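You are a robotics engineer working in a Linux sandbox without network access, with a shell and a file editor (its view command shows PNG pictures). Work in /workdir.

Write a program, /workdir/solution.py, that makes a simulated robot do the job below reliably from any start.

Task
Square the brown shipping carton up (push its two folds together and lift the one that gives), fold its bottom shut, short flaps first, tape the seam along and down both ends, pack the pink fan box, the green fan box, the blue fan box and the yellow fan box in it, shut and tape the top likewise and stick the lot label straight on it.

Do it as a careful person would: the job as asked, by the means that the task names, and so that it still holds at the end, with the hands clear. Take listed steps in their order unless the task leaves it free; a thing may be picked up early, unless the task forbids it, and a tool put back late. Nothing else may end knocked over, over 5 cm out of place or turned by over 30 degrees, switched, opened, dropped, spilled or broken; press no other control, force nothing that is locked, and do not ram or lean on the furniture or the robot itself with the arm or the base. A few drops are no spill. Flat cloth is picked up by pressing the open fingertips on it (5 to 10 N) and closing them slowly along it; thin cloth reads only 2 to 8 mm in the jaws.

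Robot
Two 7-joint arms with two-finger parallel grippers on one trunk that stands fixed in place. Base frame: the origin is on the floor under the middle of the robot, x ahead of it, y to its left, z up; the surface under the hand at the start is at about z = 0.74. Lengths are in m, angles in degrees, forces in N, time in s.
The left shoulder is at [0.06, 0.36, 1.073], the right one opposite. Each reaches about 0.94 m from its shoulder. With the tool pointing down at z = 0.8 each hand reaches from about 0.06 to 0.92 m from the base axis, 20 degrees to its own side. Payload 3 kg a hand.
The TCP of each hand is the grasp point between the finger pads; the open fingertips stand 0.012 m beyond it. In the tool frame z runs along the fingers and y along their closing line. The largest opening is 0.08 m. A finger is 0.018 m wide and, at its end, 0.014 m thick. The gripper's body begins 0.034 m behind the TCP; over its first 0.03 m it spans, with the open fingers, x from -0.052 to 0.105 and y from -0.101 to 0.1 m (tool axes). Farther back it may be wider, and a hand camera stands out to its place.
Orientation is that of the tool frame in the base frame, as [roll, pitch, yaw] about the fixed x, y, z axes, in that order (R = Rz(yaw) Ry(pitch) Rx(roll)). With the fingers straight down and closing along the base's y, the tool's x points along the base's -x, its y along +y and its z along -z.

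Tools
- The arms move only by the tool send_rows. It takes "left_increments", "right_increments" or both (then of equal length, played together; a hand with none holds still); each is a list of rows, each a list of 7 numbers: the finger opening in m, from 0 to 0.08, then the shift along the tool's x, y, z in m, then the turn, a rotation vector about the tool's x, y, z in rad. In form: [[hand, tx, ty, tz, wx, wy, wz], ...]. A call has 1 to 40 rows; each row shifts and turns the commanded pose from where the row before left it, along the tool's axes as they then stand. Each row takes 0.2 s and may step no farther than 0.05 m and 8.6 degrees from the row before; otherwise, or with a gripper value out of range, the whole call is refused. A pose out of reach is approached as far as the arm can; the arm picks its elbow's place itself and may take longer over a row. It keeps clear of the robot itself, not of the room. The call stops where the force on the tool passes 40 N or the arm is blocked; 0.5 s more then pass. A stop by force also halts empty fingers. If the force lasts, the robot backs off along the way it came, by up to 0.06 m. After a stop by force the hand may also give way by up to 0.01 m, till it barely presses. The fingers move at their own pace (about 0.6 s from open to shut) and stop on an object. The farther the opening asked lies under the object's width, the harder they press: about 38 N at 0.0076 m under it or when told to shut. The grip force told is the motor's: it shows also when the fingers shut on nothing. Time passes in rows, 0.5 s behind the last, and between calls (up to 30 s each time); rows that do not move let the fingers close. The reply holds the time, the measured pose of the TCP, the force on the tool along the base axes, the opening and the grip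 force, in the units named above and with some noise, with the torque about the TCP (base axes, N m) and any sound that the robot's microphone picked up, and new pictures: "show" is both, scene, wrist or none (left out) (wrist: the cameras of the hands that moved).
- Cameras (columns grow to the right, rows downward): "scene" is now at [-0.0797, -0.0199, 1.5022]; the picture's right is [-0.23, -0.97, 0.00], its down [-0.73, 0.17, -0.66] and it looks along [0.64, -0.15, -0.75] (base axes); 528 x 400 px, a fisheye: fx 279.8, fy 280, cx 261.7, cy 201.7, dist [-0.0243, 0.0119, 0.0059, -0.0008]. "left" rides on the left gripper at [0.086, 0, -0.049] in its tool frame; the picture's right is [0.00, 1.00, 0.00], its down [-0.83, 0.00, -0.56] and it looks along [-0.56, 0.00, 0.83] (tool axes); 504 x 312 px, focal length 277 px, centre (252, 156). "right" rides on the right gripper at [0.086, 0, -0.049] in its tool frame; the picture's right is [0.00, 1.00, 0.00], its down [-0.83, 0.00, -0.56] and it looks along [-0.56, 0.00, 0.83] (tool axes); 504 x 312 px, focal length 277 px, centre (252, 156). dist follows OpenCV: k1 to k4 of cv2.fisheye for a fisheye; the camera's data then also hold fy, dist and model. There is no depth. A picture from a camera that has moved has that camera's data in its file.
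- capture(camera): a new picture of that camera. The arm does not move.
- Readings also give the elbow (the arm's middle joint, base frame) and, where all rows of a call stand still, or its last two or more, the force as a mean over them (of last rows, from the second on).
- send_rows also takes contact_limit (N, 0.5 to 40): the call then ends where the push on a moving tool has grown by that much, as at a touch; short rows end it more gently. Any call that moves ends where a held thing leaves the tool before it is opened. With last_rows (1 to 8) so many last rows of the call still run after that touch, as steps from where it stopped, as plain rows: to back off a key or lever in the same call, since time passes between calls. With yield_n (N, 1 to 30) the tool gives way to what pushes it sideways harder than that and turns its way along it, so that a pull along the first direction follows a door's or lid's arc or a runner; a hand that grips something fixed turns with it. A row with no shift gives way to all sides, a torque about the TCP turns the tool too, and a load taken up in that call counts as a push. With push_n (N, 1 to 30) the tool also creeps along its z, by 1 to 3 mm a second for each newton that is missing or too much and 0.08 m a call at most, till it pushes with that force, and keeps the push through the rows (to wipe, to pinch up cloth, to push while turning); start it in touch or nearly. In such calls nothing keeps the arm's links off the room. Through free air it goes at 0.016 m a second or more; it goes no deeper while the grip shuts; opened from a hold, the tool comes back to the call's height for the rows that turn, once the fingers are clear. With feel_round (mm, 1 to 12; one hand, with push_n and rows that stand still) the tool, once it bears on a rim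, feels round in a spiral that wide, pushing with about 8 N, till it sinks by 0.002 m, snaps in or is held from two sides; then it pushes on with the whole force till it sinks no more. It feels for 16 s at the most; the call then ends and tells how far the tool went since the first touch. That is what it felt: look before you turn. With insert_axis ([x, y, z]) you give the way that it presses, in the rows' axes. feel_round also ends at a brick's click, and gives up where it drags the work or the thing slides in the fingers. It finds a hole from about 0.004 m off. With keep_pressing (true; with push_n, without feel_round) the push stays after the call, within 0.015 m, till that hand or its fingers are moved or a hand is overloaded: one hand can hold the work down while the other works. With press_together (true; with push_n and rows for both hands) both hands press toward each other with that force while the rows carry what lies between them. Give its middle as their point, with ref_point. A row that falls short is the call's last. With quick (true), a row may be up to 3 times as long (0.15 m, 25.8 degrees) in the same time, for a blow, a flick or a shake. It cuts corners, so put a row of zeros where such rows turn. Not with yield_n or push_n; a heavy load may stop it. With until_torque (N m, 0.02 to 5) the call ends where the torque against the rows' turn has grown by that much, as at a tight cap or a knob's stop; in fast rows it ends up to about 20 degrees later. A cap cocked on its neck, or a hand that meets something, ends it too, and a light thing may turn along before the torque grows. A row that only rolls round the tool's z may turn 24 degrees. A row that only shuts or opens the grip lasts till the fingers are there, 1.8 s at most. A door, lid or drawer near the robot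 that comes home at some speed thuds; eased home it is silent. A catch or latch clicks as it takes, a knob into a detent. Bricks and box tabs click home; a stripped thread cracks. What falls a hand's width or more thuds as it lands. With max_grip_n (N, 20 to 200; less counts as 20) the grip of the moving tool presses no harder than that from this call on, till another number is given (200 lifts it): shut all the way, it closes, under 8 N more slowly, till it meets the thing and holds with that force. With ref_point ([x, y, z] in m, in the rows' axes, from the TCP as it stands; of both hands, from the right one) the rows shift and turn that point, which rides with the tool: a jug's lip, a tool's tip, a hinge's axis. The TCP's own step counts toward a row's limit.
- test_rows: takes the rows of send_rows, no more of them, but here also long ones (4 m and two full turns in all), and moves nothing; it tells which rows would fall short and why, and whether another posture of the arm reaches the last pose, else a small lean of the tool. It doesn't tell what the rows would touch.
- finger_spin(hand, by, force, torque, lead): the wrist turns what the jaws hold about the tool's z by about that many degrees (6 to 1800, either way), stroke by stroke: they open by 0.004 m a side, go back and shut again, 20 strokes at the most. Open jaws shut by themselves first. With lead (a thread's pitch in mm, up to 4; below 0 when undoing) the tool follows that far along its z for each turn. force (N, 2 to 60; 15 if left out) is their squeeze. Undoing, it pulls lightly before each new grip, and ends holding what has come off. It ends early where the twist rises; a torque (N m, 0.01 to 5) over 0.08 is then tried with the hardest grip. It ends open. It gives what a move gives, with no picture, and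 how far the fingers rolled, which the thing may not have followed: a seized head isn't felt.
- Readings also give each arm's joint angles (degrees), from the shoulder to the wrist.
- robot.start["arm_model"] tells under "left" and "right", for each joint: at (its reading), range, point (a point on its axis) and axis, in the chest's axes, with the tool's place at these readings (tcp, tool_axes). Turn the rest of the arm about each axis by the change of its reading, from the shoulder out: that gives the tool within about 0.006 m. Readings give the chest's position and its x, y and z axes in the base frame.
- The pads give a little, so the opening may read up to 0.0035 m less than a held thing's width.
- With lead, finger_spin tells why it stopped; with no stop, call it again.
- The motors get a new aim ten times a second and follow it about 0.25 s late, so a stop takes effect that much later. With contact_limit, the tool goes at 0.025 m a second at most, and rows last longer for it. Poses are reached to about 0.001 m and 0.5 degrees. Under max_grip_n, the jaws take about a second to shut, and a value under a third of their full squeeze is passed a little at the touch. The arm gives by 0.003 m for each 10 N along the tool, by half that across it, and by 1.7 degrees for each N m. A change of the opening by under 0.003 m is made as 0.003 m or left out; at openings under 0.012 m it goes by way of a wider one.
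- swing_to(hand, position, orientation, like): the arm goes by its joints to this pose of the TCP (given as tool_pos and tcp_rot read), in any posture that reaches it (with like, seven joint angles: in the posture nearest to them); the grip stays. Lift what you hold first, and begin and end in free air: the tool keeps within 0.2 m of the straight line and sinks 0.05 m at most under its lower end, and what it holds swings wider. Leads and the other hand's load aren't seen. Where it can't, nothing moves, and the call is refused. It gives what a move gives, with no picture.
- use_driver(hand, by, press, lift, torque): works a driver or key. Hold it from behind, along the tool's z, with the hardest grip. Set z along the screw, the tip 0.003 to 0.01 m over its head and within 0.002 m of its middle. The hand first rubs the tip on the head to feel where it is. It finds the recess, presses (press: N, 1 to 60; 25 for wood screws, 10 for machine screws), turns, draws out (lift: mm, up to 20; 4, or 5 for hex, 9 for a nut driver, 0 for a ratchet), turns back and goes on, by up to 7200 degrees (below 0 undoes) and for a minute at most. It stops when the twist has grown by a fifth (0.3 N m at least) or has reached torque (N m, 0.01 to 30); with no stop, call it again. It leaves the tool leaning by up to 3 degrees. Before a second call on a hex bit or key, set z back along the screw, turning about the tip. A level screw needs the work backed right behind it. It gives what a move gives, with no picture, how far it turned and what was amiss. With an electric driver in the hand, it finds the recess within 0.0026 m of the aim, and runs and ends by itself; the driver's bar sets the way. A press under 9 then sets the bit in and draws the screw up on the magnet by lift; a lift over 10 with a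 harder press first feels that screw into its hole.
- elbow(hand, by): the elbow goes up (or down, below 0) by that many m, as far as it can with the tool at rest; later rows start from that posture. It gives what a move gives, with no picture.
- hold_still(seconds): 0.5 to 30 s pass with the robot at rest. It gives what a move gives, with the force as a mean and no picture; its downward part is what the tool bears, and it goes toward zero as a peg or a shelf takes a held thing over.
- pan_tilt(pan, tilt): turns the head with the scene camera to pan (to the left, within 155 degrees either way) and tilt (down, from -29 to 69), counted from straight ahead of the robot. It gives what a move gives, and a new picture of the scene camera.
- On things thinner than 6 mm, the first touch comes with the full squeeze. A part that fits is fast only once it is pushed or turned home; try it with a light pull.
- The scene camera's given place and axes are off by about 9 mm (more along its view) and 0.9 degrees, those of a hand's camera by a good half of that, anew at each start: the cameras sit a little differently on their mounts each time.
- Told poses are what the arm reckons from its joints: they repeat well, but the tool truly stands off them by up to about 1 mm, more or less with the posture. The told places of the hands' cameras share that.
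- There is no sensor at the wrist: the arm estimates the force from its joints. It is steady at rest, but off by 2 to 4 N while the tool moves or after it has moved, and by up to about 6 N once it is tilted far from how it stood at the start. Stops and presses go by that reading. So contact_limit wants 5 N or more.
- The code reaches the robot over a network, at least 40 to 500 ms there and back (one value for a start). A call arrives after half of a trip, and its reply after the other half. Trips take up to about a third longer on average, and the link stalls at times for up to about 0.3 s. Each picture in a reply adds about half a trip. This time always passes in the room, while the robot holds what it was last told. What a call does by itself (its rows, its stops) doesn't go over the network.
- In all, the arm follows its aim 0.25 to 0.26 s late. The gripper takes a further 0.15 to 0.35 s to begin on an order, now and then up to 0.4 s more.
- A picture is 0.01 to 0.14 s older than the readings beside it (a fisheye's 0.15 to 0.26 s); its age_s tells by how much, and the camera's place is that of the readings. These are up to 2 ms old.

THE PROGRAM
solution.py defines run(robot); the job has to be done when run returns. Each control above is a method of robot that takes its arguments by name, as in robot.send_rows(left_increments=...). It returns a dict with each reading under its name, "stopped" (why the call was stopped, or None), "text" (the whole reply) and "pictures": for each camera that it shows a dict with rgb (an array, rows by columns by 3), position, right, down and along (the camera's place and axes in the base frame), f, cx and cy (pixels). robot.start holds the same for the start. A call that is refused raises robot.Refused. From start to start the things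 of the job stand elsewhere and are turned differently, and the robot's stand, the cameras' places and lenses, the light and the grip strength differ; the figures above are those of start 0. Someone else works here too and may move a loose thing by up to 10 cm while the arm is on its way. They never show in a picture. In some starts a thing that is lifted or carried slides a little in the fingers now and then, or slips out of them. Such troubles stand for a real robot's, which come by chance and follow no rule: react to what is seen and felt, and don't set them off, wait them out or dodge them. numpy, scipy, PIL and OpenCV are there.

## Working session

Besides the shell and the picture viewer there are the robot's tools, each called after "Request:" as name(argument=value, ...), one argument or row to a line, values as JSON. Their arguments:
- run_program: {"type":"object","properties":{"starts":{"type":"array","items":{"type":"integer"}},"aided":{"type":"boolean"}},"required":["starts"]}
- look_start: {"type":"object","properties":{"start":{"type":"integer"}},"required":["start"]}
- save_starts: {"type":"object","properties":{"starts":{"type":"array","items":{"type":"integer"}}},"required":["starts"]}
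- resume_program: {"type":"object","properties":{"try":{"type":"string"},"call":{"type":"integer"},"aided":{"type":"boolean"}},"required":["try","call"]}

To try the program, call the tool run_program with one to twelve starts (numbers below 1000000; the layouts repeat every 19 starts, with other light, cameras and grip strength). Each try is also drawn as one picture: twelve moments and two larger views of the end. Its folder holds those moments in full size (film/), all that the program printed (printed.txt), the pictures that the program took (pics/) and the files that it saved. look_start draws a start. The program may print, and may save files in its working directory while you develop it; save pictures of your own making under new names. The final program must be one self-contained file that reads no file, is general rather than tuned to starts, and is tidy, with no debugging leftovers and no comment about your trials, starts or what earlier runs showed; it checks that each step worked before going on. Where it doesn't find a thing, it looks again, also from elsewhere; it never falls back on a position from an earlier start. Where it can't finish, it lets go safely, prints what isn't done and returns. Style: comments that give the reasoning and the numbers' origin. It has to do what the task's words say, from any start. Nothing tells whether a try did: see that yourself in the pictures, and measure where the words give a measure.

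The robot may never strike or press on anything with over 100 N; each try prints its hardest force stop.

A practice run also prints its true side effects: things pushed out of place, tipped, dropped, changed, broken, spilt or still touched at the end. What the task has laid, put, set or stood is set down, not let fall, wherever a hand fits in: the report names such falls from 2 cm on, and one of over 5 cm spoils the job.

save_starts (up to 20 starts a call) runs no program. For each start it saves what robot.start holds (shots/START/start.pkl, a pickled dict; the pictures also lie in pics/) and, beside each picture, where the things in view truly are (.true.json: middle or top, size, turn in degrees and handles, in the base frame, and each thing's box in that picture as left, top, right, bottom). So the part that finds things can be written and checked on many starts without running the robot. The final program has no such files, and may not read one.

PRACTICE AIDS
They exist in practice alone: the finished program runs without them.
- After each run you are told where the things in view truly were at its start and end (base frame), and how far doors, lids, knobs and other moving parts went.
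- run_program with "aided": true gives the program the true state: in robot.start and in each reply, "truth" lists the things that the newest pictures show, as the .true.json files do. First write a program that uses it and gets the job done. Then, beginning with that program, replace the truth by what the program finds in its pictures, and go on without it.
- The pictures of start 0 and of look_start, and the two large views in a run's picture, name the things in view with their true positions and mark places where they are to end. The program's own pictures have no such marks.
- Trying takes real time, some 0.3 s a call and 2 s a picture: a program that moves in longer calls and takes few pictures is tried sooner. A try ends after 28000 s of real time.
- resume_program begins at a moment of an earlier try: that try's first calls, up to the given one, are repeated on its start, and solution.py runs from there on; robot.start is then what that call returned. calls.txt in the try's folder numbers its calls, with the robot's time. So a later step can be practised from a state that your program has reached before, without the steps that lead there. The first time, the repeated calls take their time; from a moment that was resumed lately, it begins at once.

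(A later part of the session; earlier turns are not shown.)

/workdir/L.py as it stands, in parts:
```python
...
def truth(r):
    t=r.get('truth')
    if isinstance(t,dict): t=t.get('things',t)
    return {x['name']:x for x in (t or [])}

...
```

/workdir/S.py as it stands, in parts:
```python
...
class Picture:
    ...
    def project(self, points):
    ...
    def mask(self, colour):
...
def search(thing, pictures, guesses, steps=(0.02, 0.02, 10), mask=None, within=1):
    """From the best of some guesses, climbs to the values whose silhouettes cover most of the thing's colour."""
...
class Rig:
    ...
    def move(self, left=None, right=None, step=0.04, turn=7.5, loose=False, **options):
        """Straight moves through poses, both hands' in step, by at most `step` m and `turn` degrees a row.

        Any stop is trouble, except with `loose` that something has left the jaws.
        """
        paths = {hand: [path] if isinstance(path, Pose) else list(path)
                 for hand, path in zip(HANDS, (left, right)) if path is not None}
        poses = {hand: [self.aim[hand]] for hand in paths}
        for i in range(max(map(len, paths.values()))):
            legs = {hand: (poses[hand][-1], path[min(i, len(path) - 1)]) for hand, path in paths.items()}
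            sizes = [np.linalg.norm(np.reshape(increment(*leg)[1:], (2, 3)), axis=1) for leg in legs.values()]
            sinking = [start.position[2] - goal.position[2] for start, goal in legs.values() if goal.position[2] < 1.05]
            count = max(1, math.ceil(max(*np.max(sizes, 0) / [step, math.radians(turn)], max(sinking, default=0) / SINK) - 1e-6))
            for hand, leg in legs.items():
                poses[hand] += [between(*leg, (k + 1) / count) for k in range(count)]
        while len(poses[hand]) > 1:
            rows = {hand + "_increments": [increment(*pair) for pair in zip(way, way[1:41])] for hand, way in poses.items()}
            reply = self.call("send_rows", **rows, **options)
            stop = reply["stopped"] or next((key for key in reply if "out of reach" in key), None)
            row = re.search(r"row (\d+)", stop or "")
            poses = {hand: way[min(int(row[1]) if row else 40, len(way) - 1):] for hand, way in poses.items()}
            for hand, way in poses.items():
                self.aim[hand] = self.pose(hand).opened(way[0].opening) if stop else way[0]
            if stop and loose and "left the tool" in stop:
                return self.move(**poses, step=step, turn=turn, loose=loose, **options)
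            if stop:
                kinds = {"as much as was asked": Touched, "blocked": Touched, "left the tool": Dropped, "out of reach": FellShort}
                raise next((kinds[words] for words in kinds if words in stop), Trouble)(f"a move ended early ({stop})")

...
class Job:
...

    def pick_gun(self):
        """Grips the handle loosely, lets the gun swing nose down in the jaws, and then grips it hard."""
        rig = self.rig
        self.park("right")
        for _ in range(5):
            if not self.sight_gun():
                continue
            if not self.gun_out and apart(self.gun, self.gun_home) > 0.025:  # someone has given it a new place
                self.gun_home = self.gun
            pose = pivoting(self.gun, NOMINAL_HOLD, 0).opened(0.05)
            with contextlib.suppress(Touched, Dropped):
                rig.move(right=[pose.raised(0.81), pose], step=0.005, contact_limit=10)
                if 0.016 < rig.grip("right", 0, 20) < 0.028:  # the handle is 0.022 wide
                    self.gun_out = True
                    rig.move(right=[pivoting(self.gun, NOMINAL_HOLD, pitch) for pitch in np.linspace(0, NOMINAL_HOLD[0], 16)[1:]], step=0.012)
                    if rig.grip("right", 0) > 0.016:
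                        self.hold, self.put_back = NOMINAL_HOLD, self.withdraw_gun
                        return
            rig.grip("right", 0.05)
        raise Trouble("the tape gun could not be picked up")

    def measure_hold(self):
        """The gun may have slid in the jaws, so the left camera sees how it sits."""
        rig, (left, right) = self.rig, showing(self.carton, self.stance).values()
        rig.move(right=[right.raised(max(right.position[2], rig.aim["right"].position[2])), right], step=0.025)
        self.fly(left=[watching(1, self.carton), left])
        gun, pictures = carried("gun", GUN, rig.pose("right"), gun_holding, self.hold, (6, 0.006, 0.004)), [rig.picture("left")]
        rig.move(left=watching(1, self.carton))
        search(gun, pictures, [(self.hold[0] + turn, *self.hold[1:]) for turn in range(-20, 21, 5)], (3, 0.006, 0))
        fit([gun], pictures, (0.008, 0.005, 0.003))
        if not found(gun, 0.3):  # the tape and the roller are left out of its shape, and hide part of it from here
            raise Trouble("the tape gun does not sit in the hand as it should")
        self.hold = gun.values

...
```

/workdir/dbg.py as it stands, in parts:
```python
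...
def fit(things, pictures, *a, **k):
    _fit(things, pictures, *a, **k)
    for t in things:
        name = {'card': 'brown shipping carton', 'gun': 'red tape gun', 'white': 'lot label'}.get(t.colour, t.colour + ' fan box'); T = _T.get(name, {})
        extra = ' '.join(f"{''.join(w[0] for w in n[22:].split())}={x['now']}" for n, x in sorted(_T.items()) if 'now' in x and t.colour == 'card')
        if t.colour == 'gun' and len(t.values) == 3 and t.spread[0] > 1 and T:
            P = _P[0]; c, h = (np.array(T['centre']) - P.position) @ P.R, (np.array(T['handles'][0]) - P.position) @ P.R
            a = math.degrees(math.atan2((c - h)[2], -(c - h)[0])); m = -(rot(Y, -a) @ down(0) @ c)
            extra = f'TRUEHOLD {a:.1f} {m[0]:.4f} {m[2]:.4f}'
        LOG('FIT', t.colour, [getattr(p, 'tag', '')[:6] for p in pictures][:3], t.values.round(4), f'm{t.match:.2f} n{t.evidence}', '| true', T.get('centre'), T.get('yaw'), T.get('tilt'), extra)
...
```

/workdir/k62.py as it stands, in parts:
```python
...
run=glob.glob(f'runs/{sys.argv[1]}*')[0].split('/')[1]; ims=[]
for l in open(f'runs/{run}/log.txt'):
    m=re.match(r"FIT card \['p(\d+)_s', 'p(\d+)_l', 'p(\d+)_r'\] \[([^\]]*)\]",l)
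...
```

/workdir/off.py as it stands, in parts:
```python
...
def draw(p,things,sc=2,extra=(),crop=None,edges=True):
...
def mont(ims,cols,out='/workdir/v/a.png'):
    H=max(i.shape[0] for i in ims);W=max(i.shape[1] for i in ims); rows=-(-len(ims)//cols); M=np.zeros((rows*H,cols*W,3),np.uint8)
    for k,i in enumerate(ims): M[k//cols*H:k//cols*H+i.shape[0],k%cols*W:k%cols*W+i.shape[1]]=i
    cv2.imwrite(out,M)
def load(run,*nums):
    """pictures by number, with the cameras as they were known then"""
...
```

```bash
cd /workdir && for s in 41 50 55; do grep "FIT gun" runs/109_start$s/log.txt | grep -v TRUEHOLD | cut -c1-130 | awk '{print}' | sed -n '3,12p' | cut -c1-125; echo; done; python - <<'EOF'
from off import *
import re
ims=[]
for run in ('109_start50','109_start55','109_start41','106_start24'):
    L=open(f'runs/{run}/log.txt').read(); i=L.index('LETGO',L.index('measure_hold',L.index('left the tool',L.rfind('pick_gun',0,L.index('Dropped')))))
    m=re.search(r"FIT gun \['p(\d+)_r', 'p(\d+)_s'\]",L[i:]); a,b=int(m[1]),int(m[2])
    P=load(run,a-2,a-1,a-3); print(run,[p.tag for p in P])
    P=[p for p in load(run,*range(a-4,a+12))]
    s=[p for p in P if 'scene' in p.tag and 'red tape gun' in p.truth]; r=[p for p in P if 'right' in p.tag and 'red tape gun' in p.truth]
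    T=(s+r)[0].truth['red tape gun']; print(T)
    uv=s[-1].project(np.array(T['centre'])); c=(int(uv[0])-60,int(uv[1])-50,int(uv[0])+60,int(uv[1])+40)
    ims.append(draw(s[-1],[],3.4,crop=c))
    best=max(r,key=lambda p:(p.mask('gun')*p.clear).sum()); ims.append(draw(best,[],1))
mont(ims,4)
EOF
```

```text
FIT gun ['p035_r', 'p036_s'] [ 0.5823 -0.54   29.2957] m0.93 n255 | true [0.581, -0.54, 0.769] 29.0 0 
FIT gun ['p037_r', 'p038_s'] [ 0.5818 -0.54   29.5463] m0.89 n152 | true [0.581, -0.54, 0.769] 29.0 0 
FIT gun ['p042_r', 'p043_s'] [ 0.4489 -0.5346 37.406 ] m0.53 n114 | true [0.433, -0.502, 0.769] -19.0 0 
FIT gun ['p044_r', 'p045_s'] [ 0.4422 -0.5286 23.4567] m0.50 n126 | true [0.433, -0.502, 0.769] -19.0 0 
FIT gun ['p046_s'] [  0.4338  -0.5031 -19.2853] m0.90 n125 | true [0.433, -0.502, 0.769] -19.0 0 
FIT gun ['p047_r', 'p048_s'] [  0.4333  -0.5029 -19.2141] m0.93 n181 | true [0.433, -0.502, 0.769] -19.0 0 
FIT gun ['p052_r', 'p053_s'] [  0.4331  -0.5028 -19.1897] m0.89 n100 | true [0.433, -0.502, 0.769] -19.0 0 
FIT gun ['p054_r', 'p055_s'] [  0.4335  -0.5029 -18.8598] m0.74 n35 | true [0.433, -0.502, 0.769] -19.0 0 
FIT gun ['p061_r', 'p062_s'] [ 0.5756 -0.5446 29.3095] m0.92 n248 | true [0.574, -0.544, 0.769] 29.0 0 
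FIT gun ['p063_r', 'p064_s'] [ 0.5752 -0.5446 29.5782] m0.90 n150 | true [0.574, -0.544, 0.769] 29.0 0 

FIT gun ['p034_r', 'p035_s'] [  0.6429  -0.6689 -17.3842] m0.95 n208 | true [0.644, -0.668, 0.769] -17.0 0 
FIT gun ['p036_r', 'p037_s'] [  0.6431  -0.6701 -17.7405] m0.81 n73 | true [0.644, -0.668, 0.769] -17.0 0 
FIT gun ['p038_r', 'p039_s'] [  0.6307  -0.696  -18.5901] m0.91 n196 | true [0.632, -0.695, 0.769] -18.0 0 
FIT gun ['p040_r', 'p041_s'] [  0.6307  -0.6959 -18.7966] m0.95 n193 | true [0.632, -0.695, 0.769] -18.0 0 
FIT gun ['p042_r', 'p043_s'] [  0.6309  -0.6975 -19.5629] m0.76 n53 | true [0.632, -0.695, 0.769] -18.0 0 
FIT gun ['p047_r', 'p048_s'] [  1.0031  -0.6589 -29.5629] m0.00 n0 | true [0.402, -0.394, 0.828] -93.0 60 
FIT gun ['p049_s'] [   0.4109   -0.4548 -156.5463] m0.34 n43 | true [0.402, -0.394, 0.828] -93.0 60 
FIT gun ['p053_r'] [  0.3292  -0.3872 -47.9227] m0.33 n34 | true [0.402, -0.394, 0.828] -93.0 60 
FIT gun ['p054_r'] [  0.3911  -0.3641 -81.6526] m0.38 n54 | true [0.402, -0.394, 0.828] -93.0 60 
FIT gun ['p055_r'] [ 0.428  -0.4299 45.2052] m0.15 n20 | true [0.402, -0.394, 0.828] -93.0 60 

FIT gun ['p034_r', 'p035_s'] [ 0.6542 -0.6161  4.7394] m0.92 n228 | true [0.656, -0.615, 0.769] 5.0 0 
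FIT gun ['p036_r', 'p037_s'] [ 0.6542 -0.6162  4.9768] m0.89 n118 | true [0.656, -0.615, 0.769] 5.0 0 
FIT gun ['p131_r', 'p132_s'] [ 0.6527 -0.6162  5.5619] m0.90 n230 | true [0.655, -0.615, 0.769] 6.0 0 
FIT gun ['p133_r', 'p134_s'] [ 0.6528 -0.6162  5.828 ] m0.88 n118 | true [0.655, -0.615, 0.769] 6.0 0 
FIT gun ['p138_r', 'p139_s'] [ 0.8374 -0.4873 28.2845] m0.11 n18 | true [0.541, -0.428, 0.789] -53.0 90 
FIT gun ['p140_s'] [  0.5698  -0.4217 -44.7955] m0.30 n45 | true [0.541, -0.428, 0.789] -53.0 90 
FIT gun ['p142_l'] [  0.5743  -0.1593 109.6841] m0.01 n1 | true [0.541, -0.428, 0.789] -53.0 90 
FIT gun ['p143_l'] [ 0.6411 -0.2799  6.    ] m0.00 n0 | true [0.541, -0.428, 0.789] -53.0 90 
FIT gun ['p144_r'] [  0.5194  -0.4351 -75.3476] m0.45 n60 | true [0.541, -0.428, 0.789] -53.0 90 
FIT gun ['p145_r'] [  0.5248  -0.3503 125.6084] m0.18 n26 | true [0.541, -0.428, 0.789] -53.0 90 

109_start50 ['p057_left', 'p058_right', 'p056_scene']
{'name': 'red tape gun', 'centre': [0.402, -0.394, 0.828], 'size': [0.307, 0.125, 0.058], 'yaw': -93.0, 'tilt': 60, 'foot_top_z': [0.676, 0.981], 'handles': [[0.393, -0.334, 0.902]]}
109_start55 ['p148_left', 'p149_right', 'p147_scene']
{'name': 'red tape gun', 'centre': [0.541, -0.428, 0.789], 'size': [0.307, 0.125, 0.058], 'yaw': -53.0, 'tilt': 90, 'foot_top_z': [0.676, 0.903], 'handles': [[0.485, -0.353, 0.772]]}
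109_start41 ['p050_left', 'p051_right', 'p049_scene']
{'name': 'red tape gun', 'centre': [0.433, -0.502, 0.769], 'size': [0.307, 0.125, 0.058], 'yaw': -19.0, 'tilt': 0, 'foot_top_z': [0.74, 0.798], 'handles': [[0.339, -0.487, 0.769]]}Traceback (most recent call last):
  File "<stdin>", line 6, in <module>
TypeError: 'NoneType' object is not subscriptable
```

View /workdir/v/a.png

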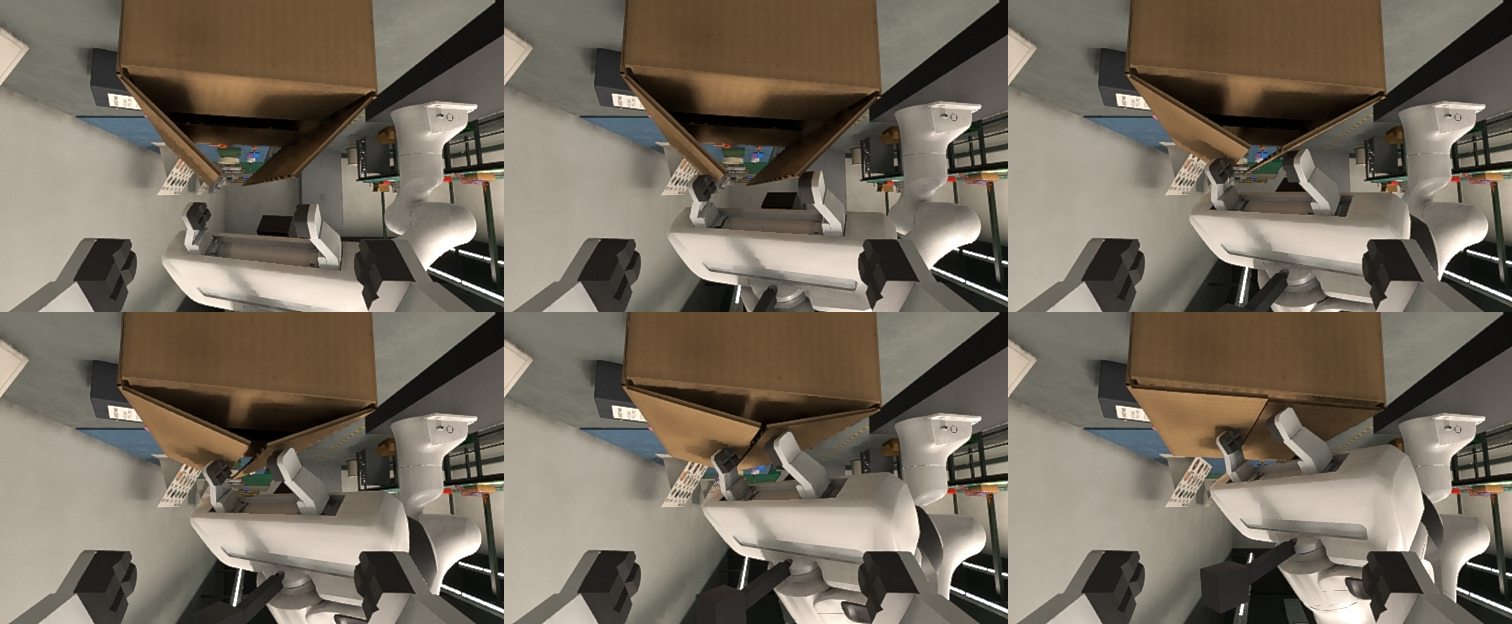

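```bash
cd /workdir && python - <<'EOF'
from off import *
ims=[]
for run,a,b,c in (('109_start50',49,53,54),('109_start55',140,144,145),('106_start24',82,86,87)):
    s,r1,r2=load(run,a,b,c); T=s.truth['red tape gun']
    uv=s.project(np.array(T['centre'])); cr=(int(uv[0])-70,int(uv[1])-50,int(uv[0])+70,int(uv[1])+40)
    ims+= [draw(s,[],3.4,crop=cr),draw(r1,[],1),draw(r2,[],1)]
mont(ims,3)
EOF
```

```text
Traceback (most recent call last):
  File "<stdin>", line 4, in <module>
KeyError: 'red tape gun'
```

View /workdir/v/a.png

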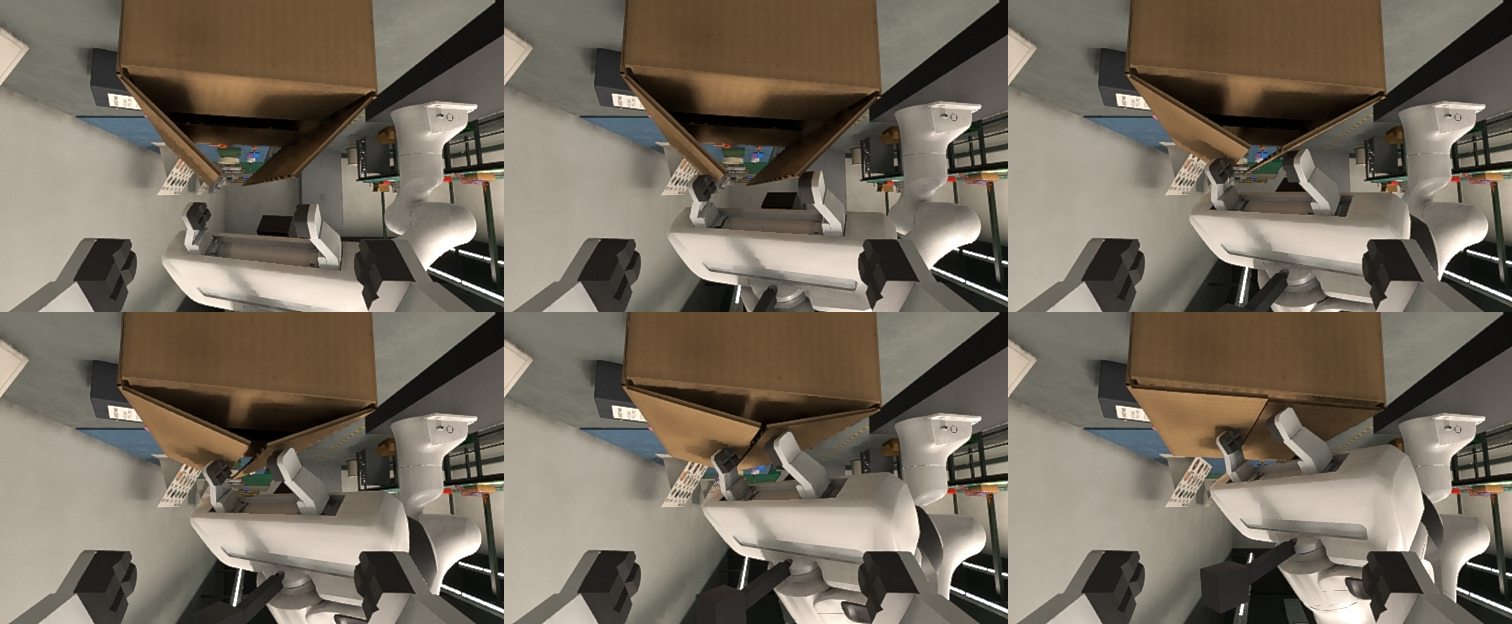

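```bash
cd /workdir && python - <<'EOF'
from off import *
ims=[]
for run,a,b,c,C in (('109_start50',49,53,54,(0.402,-0.394,0.828)),('109_start55',140,144,145,(0.541,-0.428,0.789)),('106_start24',82,86,87,(0.623,-0.377,0.767))):
    s,r1,r2=load(run,a,b,c)
    uv=s.project(np.array(C)); cr=(int(uv[0])-70,int(uv[1])-50,int(uv[0])+70,int(uv[1])+40)
    ims+= [draw(s,[],3.4,crop=cr),draw(r1,[],1),draw(r2,[],1)]
mont(ims,3); print('ok')
EOF
```

```text
ok
```

View /workdir/v/a.png

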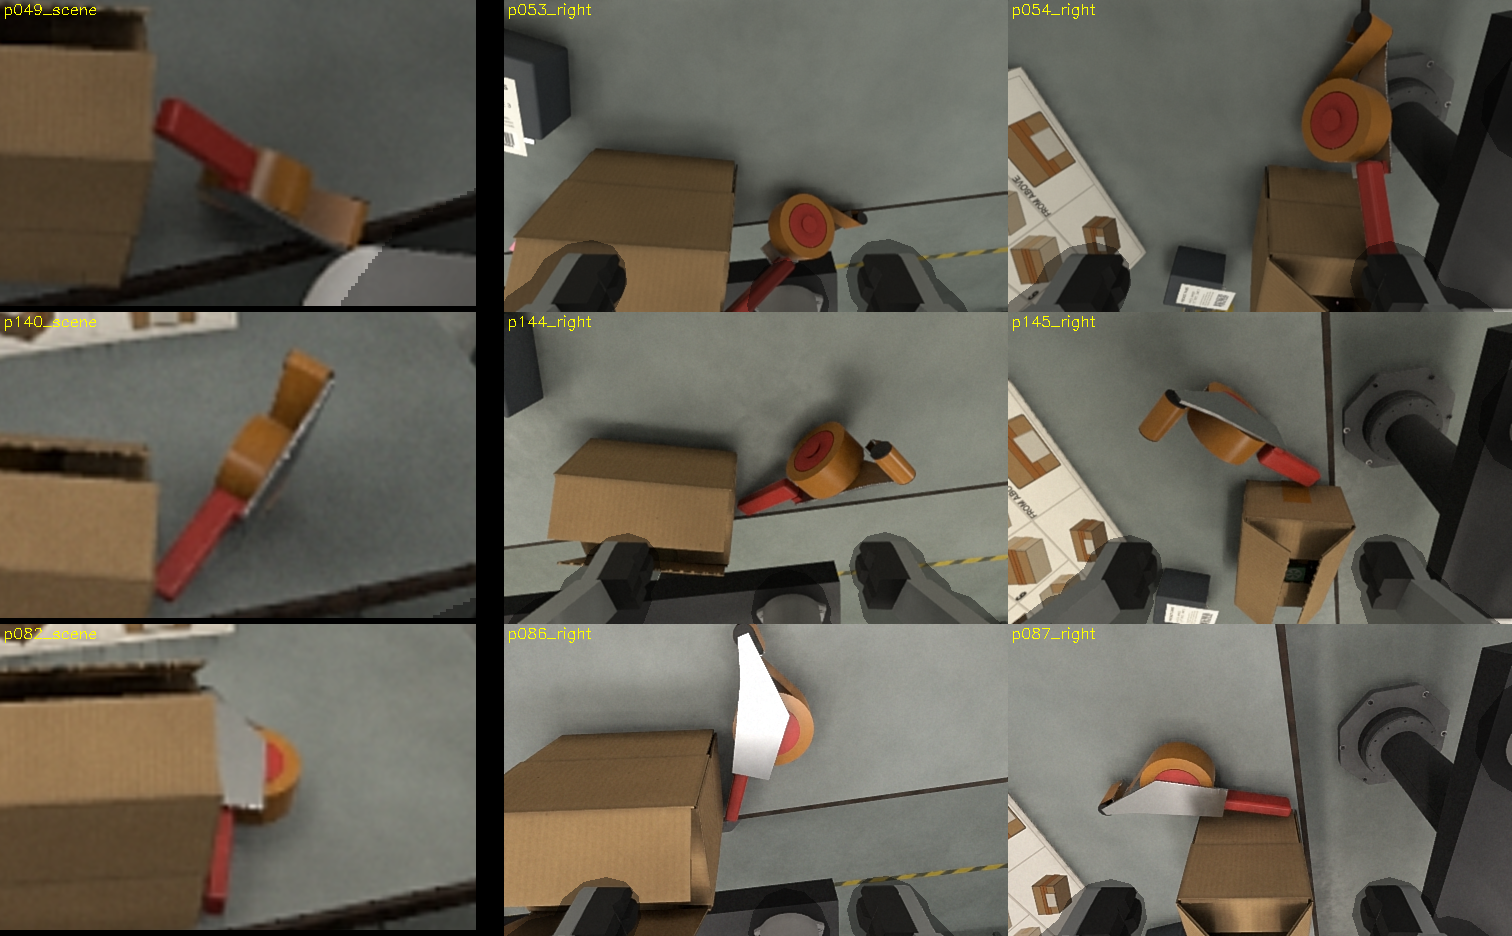

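```bash
cd /workdir && wc -l src/*.py && grep -n "def \|^class " src/g_job.py
```

```text
   197 src/a_base.py
   220 src/b_vision.py
   154 src/c_rig.py
   194 src/d_things.py
   283 src/e_poses.py
   267 src/f_plan.py
   852 src/g_job.py
  2167 total
12:def apart(spot, other):
17:def aligned(spot, like):
22:def within_reach(hand, pose):
29:def joints_for(hand, pose, wrist=None):
37:def both(make, *keys):
42:def found(thing, share=0.5):
47:class Job:
48:    def __init__(self, robot):
60:    def swing(self, **goals):
67:    def glide(self, step=0.04, **poses):
74:    def rise(self, *hands, to=CLEAR_Z):
79:    def fly(self, over=CLEAR_Z, wrist=None, **paths):
87:    def park(self, *hands):
92:    def let_go(self):
110:    def outlooks(self):
120:    def locate(self, what, finder, pictures=()):
131:    def locate_box(self, colour, pictures=()):
137:    def refit(self, thing, *cameras, steps=(0.02, 0.02, 10), variants=((),)):
146:    def still_there(self, thing, *cameras):
151:    def survey(self):
169:    def carton_shape(self):
174:    def measure(self):
194:    def confirm(self):
203:    def fixed_blocks(self):
207:    def blocks_around(self, colour):
212:    def pick_box(self, colour, choose):
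236:    def carry_box(self, pose):
252:    def set_box_down(self, spot, grip):
262:    def return_box(self, spot, grip):
268:    def slide_box(self, colour):
274:    def move_box(self, colour, taken):
278:        def choose(spot):
291:    def locate_boxes(self):
296:    def clear_away(self, *uses):
307:    def drag(self, goal, top, offset=(0, 0)):
309:        def hands(*shares, z=top):
321:    def make_room(self):
342:    def square_up(self):
355:    def raise_fold(self, bend):
362:        def folds(*keys):
384:    def at_ends(self, point, roll, tilt, *keys):
388:    def clasp(self, point, roll, tilt):
399:    def unclasp(self, point, tilt):
405:    def turn(self, turn):
426:    def fetch(self):
439:    def fold_short_flaps(self):
441:        def keys(*pairs):
458:    def long_flap_path(self, side, *keys):
461:    def fly_over_long_flaps(self, angles):
468:    def release_long_flaps(self):
479:    def fold_long_flaps(self):
486:    def fold_short_top_flaps(self):
492:        def corners(*keys):
515:    def fold_long_top_flaps(self):
527:    def sight_gun(self):
542:    def pick_gun(self):
563:    def measure_hold(self):
576:    def return_gun(self):
589:    def withdraw_gun(self):
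599:    def follow_carton(self, *cameras):
609:    def hold_carton(self, along):
621:    def release_carton(self, height=0.02):
627:    def start_strip(self, turn, held_at):
645:    def tape_from_left(self):
656:    def tape_from_right(self):
666:    def tape(self):
691:    def packed(self):
699:    def pack(self, colour):
717:    def lay_in(self, colour, grip, side, along, pushed_to):
720:        def at(z, along, roll=0, opening=0.0, across=0.027):
753:    def sight_label(self):
760:    def peel_label(self):
788:    def lay_label(self):
804:    def stick_label(self):
820:    def attempt(self, step):
833:    def steps(self):
844:def run(robot):
```

```bash
cd /workdir && cat src/d_things.py
```

```text
# ---------------------------------------------------------------- the things' shapes (measured sizes)

TABLE_WIDTH = 1.24
HALF_LENGTH, HALF_WIDTH = 0.1238, 0.0885  # of the made-up carton, outside
HALF_WALL, FLAP, BOARD = 0.0505, 0.0865, 0.0035
FLAT_HALF_LENGTH, FLAT_HALF_WIDTH = 0.206, 0.1365
CREASE = 0.035  # the upper layer's middle crease lies this far from the flat carton's middle, towards e
BOX_HALF = np.array([0.065, 0.0225, 0.019])
BOX_COLOURS = ("pink", "green", "blue", "yellow")
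LABEL_HALF, LABEL_Z = np.array([0.057, 0.038]), 0.815

FLAT_CARTON = np.concatenate([
    cuboid((-FLAT_HALF_LENGTH, -HALF_WALL, TABLE), (FLAT_HALF_LENGTH, HALF_WALL, TABLE + 0.009)),
    cuboid((-CREASE, -FLAT_HALF_WIDTH, TABLE), (0.202, FLAT_HALF_WIDTH, TABLE + BOARD)),
    cuboid((-0.202, -0.1335, TABLE + 0.004), (0.202, 0.1335, TABLE + 0.009)),
    cuboid((-0.202, -FLAT_HALF_WIDTH, TABLE + 0.0095), (CREASE, FLAT_HALF_WIDTH, TABLE + 0.013))])
SHUT_CARTON = cuboid((-HALF_LENGTH, -FLAP, -2 * HALF_WALL), (HALF_LENGTH, FLAP, 0))  # under its top face
FAN_BOX = cuboid(-BOX_HALF, BOX_HALF) + Z * (TABLE + BOX_HALF[2])
# The label's heading runs from its loose end to the back of the feeder.
LABEL = cuboid((*-LABEL_HALF, LABEL_Z), (*LABEL_HALF, LABEL_Z))[4:5]
FEEDER = cuboid((-0.028, -0.06, TABLE), (0.085, 0.06, LABEL_Z))
# The leaflet's board leans back from its foot.
LEAFLET = np.array([[(0, -0.21, TABLE), (0, 0.21, TABLE), (0.13, 0.21, 1.005), (0.13, -0.21, 1.005)]])
# The gun (handle, roll and tape) lies on its side, heading from handle to nose; its frame's origin is GUN_Z high.
ROLL = np.array([0.036, 0.0105, 0])
GUN = np.concatenate([cuboid((-0.152, -0.0258, -0.015), (-0.0265, -0.0062, 0.015)), drum(*ROLL[:2], 0.054, -0.024, 0.024),
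                      [[(0.084, 0.035, -0.024), (0.084, 0.035, 0.024), (0.131, -0.056, 0.024), (0.131, -0.056, -0.024)]]])
GUN_Z = 0.769


def lying(colour, quads, spot=(0, 0, 0)):
    return Thing(colour, lambda values: place(quads, values), spot)


def carried(colour, quads, pose, holding, values, spread):
    """A thing in a hand; `holding(values)` gives the hand's pose in the thing's own frame."""
    def shape(values):
        hand = holding(values)
        return (quads - hand.position) @ hand.R @ pose.R.T + pose.position

    return Thing(colour, shape, values, spread)


class Stance(NamedTuple):
    """How the made-up carton stands: on a long wall or not, the height of its middle, and if the lower end is shut."""
    on_wall: bool
    height: float
    shut: bool


TUBE, BOTTOM_UP = Stance(True, 0.8285, False), Stance(False, 0.8765, False)
ON_SIDE, UPRIGHT = Stance(True, 0.8285, True), Stance(False, 0.792, True)


def carton_quads(stance, values):
    """Values: the spot, the walls' skew, and how far the upper flaps are folded in (left, near, right, far).

    On a long wall, the upper flaps point at the robot and a positive skew leans the top to the right.
    """
    skew, flaps, half = values[3], values[4:], Z * HALF_WALL
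    corners = np.array([(u * HALF_LENGTH + v * HALF_WIDTH * sind(skew), v * HALF_WIDTH * cosd(skew), 0)
                        for u, v in ((1, -1), (1, 1), (-1, 1), (-1, -1))])
    quads = []
    for i, (a, b, angle) in enumerate(zip(corners, np.roll(corners, -1, 0), flaps)):
        quads.append([a - half, b - half, b + half, a + half])
        along = unit(b - a)
        for up, fold in ((Z, angle), (-Z, 90 * stance.shut)):
            hinge = up * (HALF_WALL + BOARD / 2 * sind(fold) - (0 if i % 2 else BOARD))
            p, q = a + hinge + along * BOARD, b + hinge - along * BOARD
            tip = FLAP * (up * cosd(fold) + np.array([-along[1], along[0], 0]) * sind(fold))
            quads.append([p, q, q + tip, p + tip])
    if stance.on_wall:
        return place(np.array(quads) @ rot(X, 90), values) + Z * (TABLE + HALF_WIDTH * cosd(skew))
    return place(quads, values) + Z * stance.height


def made_up(stance, spot, flaps=(0, 0, 0, 0), skew=0):
    return Thing("card", lambda values: carton_quads(stance, values), (*spot, skew, *flaps), (0.05, 0.05, 20, 5, 8, 8, 8, 8))


# ---------------------------------------------------------------- finding them on the table

def find_table(picture):
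    """The table's near left corner and its heading away from the robot.

    In front, the grey top ends in a dark band; on the left it ends where anything else begins.
    """
    top, dark = picture.mask("table") * picture.clear, (picture.bright < 0.5 * picture.grey_level) * picture.clear
    offsets = np.arange(0.15, 0.7, 0.002)

    def front(angle):
        points = grid((0, 0, angle), offsets, np.arange(-0.7, 0.3, 0.01), TABLE)
        both = picture.sample(top, points)[6:] * picture.sample(dark, points)[:-6]
        return np.convolve(both.sum(1), np.ones(5) / 5, "same")

    scores = {angle: front(angle) for angle in np.arange(-15, 15.1, 0.5)}
    angle = max(scores, key=lambda a: scores[a].max())
    if scores[angle].max() < 20:
        raise Trouble("the table's edge was not found")
    near = offsets[scores[angle].argmax() + 3]
    share = picture.sample(top, grid((0, 0, angle), near + np.arange(0.03, 0.4, 0.01), offsets, TABLE)).mean(0)
    left = offsets[np.cumsum(share - 0.3).argmax()]
    return np.array([*place([near, left, 0], (0, 0, angle))[:2], angle])


def find(thing, picture, table, area, height, headings, depth=0.6):
    """Searches the table for a thing, starting at each patch of its colour that has about its `area` (m^2)."""
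    cell = 0.004
    along, across = np.arange(0, depth, cell), np.arange(-TABLE_WIDTH, -0.005, cell)
    top = grid(table, along, across, TABLE)
    on_table = np.zeros_like(picture.clear)
    cv2.fillPoly(on_table, [np.int32(picture.project(np.concatenate([top[0], top[:, -1], top[-1, ::-1], top[::-1, 0]])))], 1)
    points = grid(table, along, across, height)
    patches = np.uint8(picture.sample(picture.mask(thing.colour) * picture.clear * on_table, points) > 0.5)
    patches = cv2.morphologyEx(patches, cv2.MORPH_CLOSE, np.ones((3, 3), np.uint8))
    count, labels, stats, _ = cv2.connectedComponentsWithStats(patches)
    middles = [points[labels == i].mean(0)[:2] for i in range(1, count) if stats[i, cv2.CC_STAT_AREA] * cell ** 2 > 0.2 * area]
    if not middles:
        raise Trouble(f"nothing {thing.colour} was found on the table")
    search(thing, [picture], [(*middle, angle) for middle in middles for angle in headings], within=on_table)
    return thing


def find_box(colour, picture, table):
    return find(lying(colour, FAN_BOX), picture, table, 0.008, 0.77, range(0, 180, 20))


def find_gun(picture, table):
    """The roll alone does not tell the heading, so the search starts all round it."""
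    gun = find(lying("gun", GUN + Z * GUN_Z), picture, table, 0.012, GUN_Z, range(0, 360, 30))
    roll = place(ROLL, gun.spot)
    search(gun, [picture], [(*(roll - rot(Z, a) @ ROLL)[:2], a) for a in range(0, 360, 6)], steps=(0.01, 0.01, 4))
    gun.values[2] = wrap(gun.values[2])
    return gun


def find_label(picture, table):
    """The white label is told from other white things by the dark feeder that it lies on."""
    inner = np.array([*place([0.05, -0.03, 0], table)[:2], table[2]])
    feeder = find(lying("dark", FEEDER), picture, inner, 0.012, 0.79, range(0, 360, 30), depth=0.5)
    label = lying("white", LABEL)
    middle = place([0.03, 0, 0], feeder.spot)
    near = np.zeros_like(picture.clear)
    cv2.fillConvexPoly(near, np.int32(picture.project(middle + Z * LABEL_Z + [heading(a) * 0.11 for a in range(0, 360, 20)])), 1)
    guesses = [(middle[0] + dx, middle[1], angle) for dx in (-0.03, 0) for angle in range(-90, 90, 12)]
    search(label, [picture], guesses, steps=(0.01, 0.01, 8), within=near)
    label.values[2] = wrap(label.values[2], 180)  # a feeder offers the loose end to the worker
    return label


def find_leaflet(picture, table):
    leaflet = lying("white", LEAFLET)
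    board = cv2.morphologyEx(np.uint8(picture.mask("white")), cv2.MORPH_CLOSE, np.ones((11, 11), np.uint8))
    guesses = grid(table, np.arange(0.3, 0.6, 0.05), np.arange(-1.1, -0.1, 0.06), 0).reshape(-1, 3) + [0, 0, table[2]]
    search(leaflet, [picture], guesses, steps=(0.02, 0.02, 4), mask=board)
    return leaflet


def find_flat_carton(picture, table):
    return find(lying("card", FLAT_CARTON), picture, table, 0.11, 0.75, range(0, 180, 15), depth=0.45)


def crease_side(spot, pictures):
    """+1 if the dark crease on top of the flat carton lies on the side of its heading, else -1."""
    contrast = {1: 0.0, -1: 0.0}
    for picture, side in itertools.product(pictures, contrast):
        points = grid(spot, side * CREASE + np.arange(-0.014, 0.0141, 0.001), np.arange(-0.12, 0.12, 0.005), 0.753)
        seen = picture.sample(picture.clear * picture.mask("card"), points[[0, -1]]).min(0) > 0.9
        if seen.sum() > 10:
            profile = picture.sample(picture.bright, points)[:, seen].mean(1)
            contrast[side] += 1 - profile.min() / np.median(profile)
    return max(contrast, key=contrast.get)


def bare_parts(spot, top, leg, pictures):
    """Which of the seam and the ends, down to `leg`, lack tape. Its colour is 1.9 times as saturated as the card's.

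    A highlight can bleach it in one picture, so each place counts with the picture that shows it best.
    """
    middle, e, f = axes(spot, top)
    places = [("seam", middle + e * along, Z) for along in np.linspace(-0.11, 0.11, 12)]
    places += [(f"{hand} end", middle + side * e * HALF_LENGTH - Z * depth, side * e)
               for hand, side in SIDE.items() for depth in np.arange(0.013, leg, 0.019)]

    def taped(point, normal, picture):
        points = point + f * np.array([[-0.008], [0.008], [-0.055], [0.055]])
        if unit(picture.data["position"] - point) @ normal < 0.2 or picture.sample(picture.clear, points).min() < 1:
            return False
        saturation = picture.sample(abs(picture.chroma) / (picture.bright + 1), points)
        return saturation[:2].min() > 1.3 * saturation[2:].mean()

    return {part for part, *where in places if not any(taped(*where, picture) for picture in pictures)}
```

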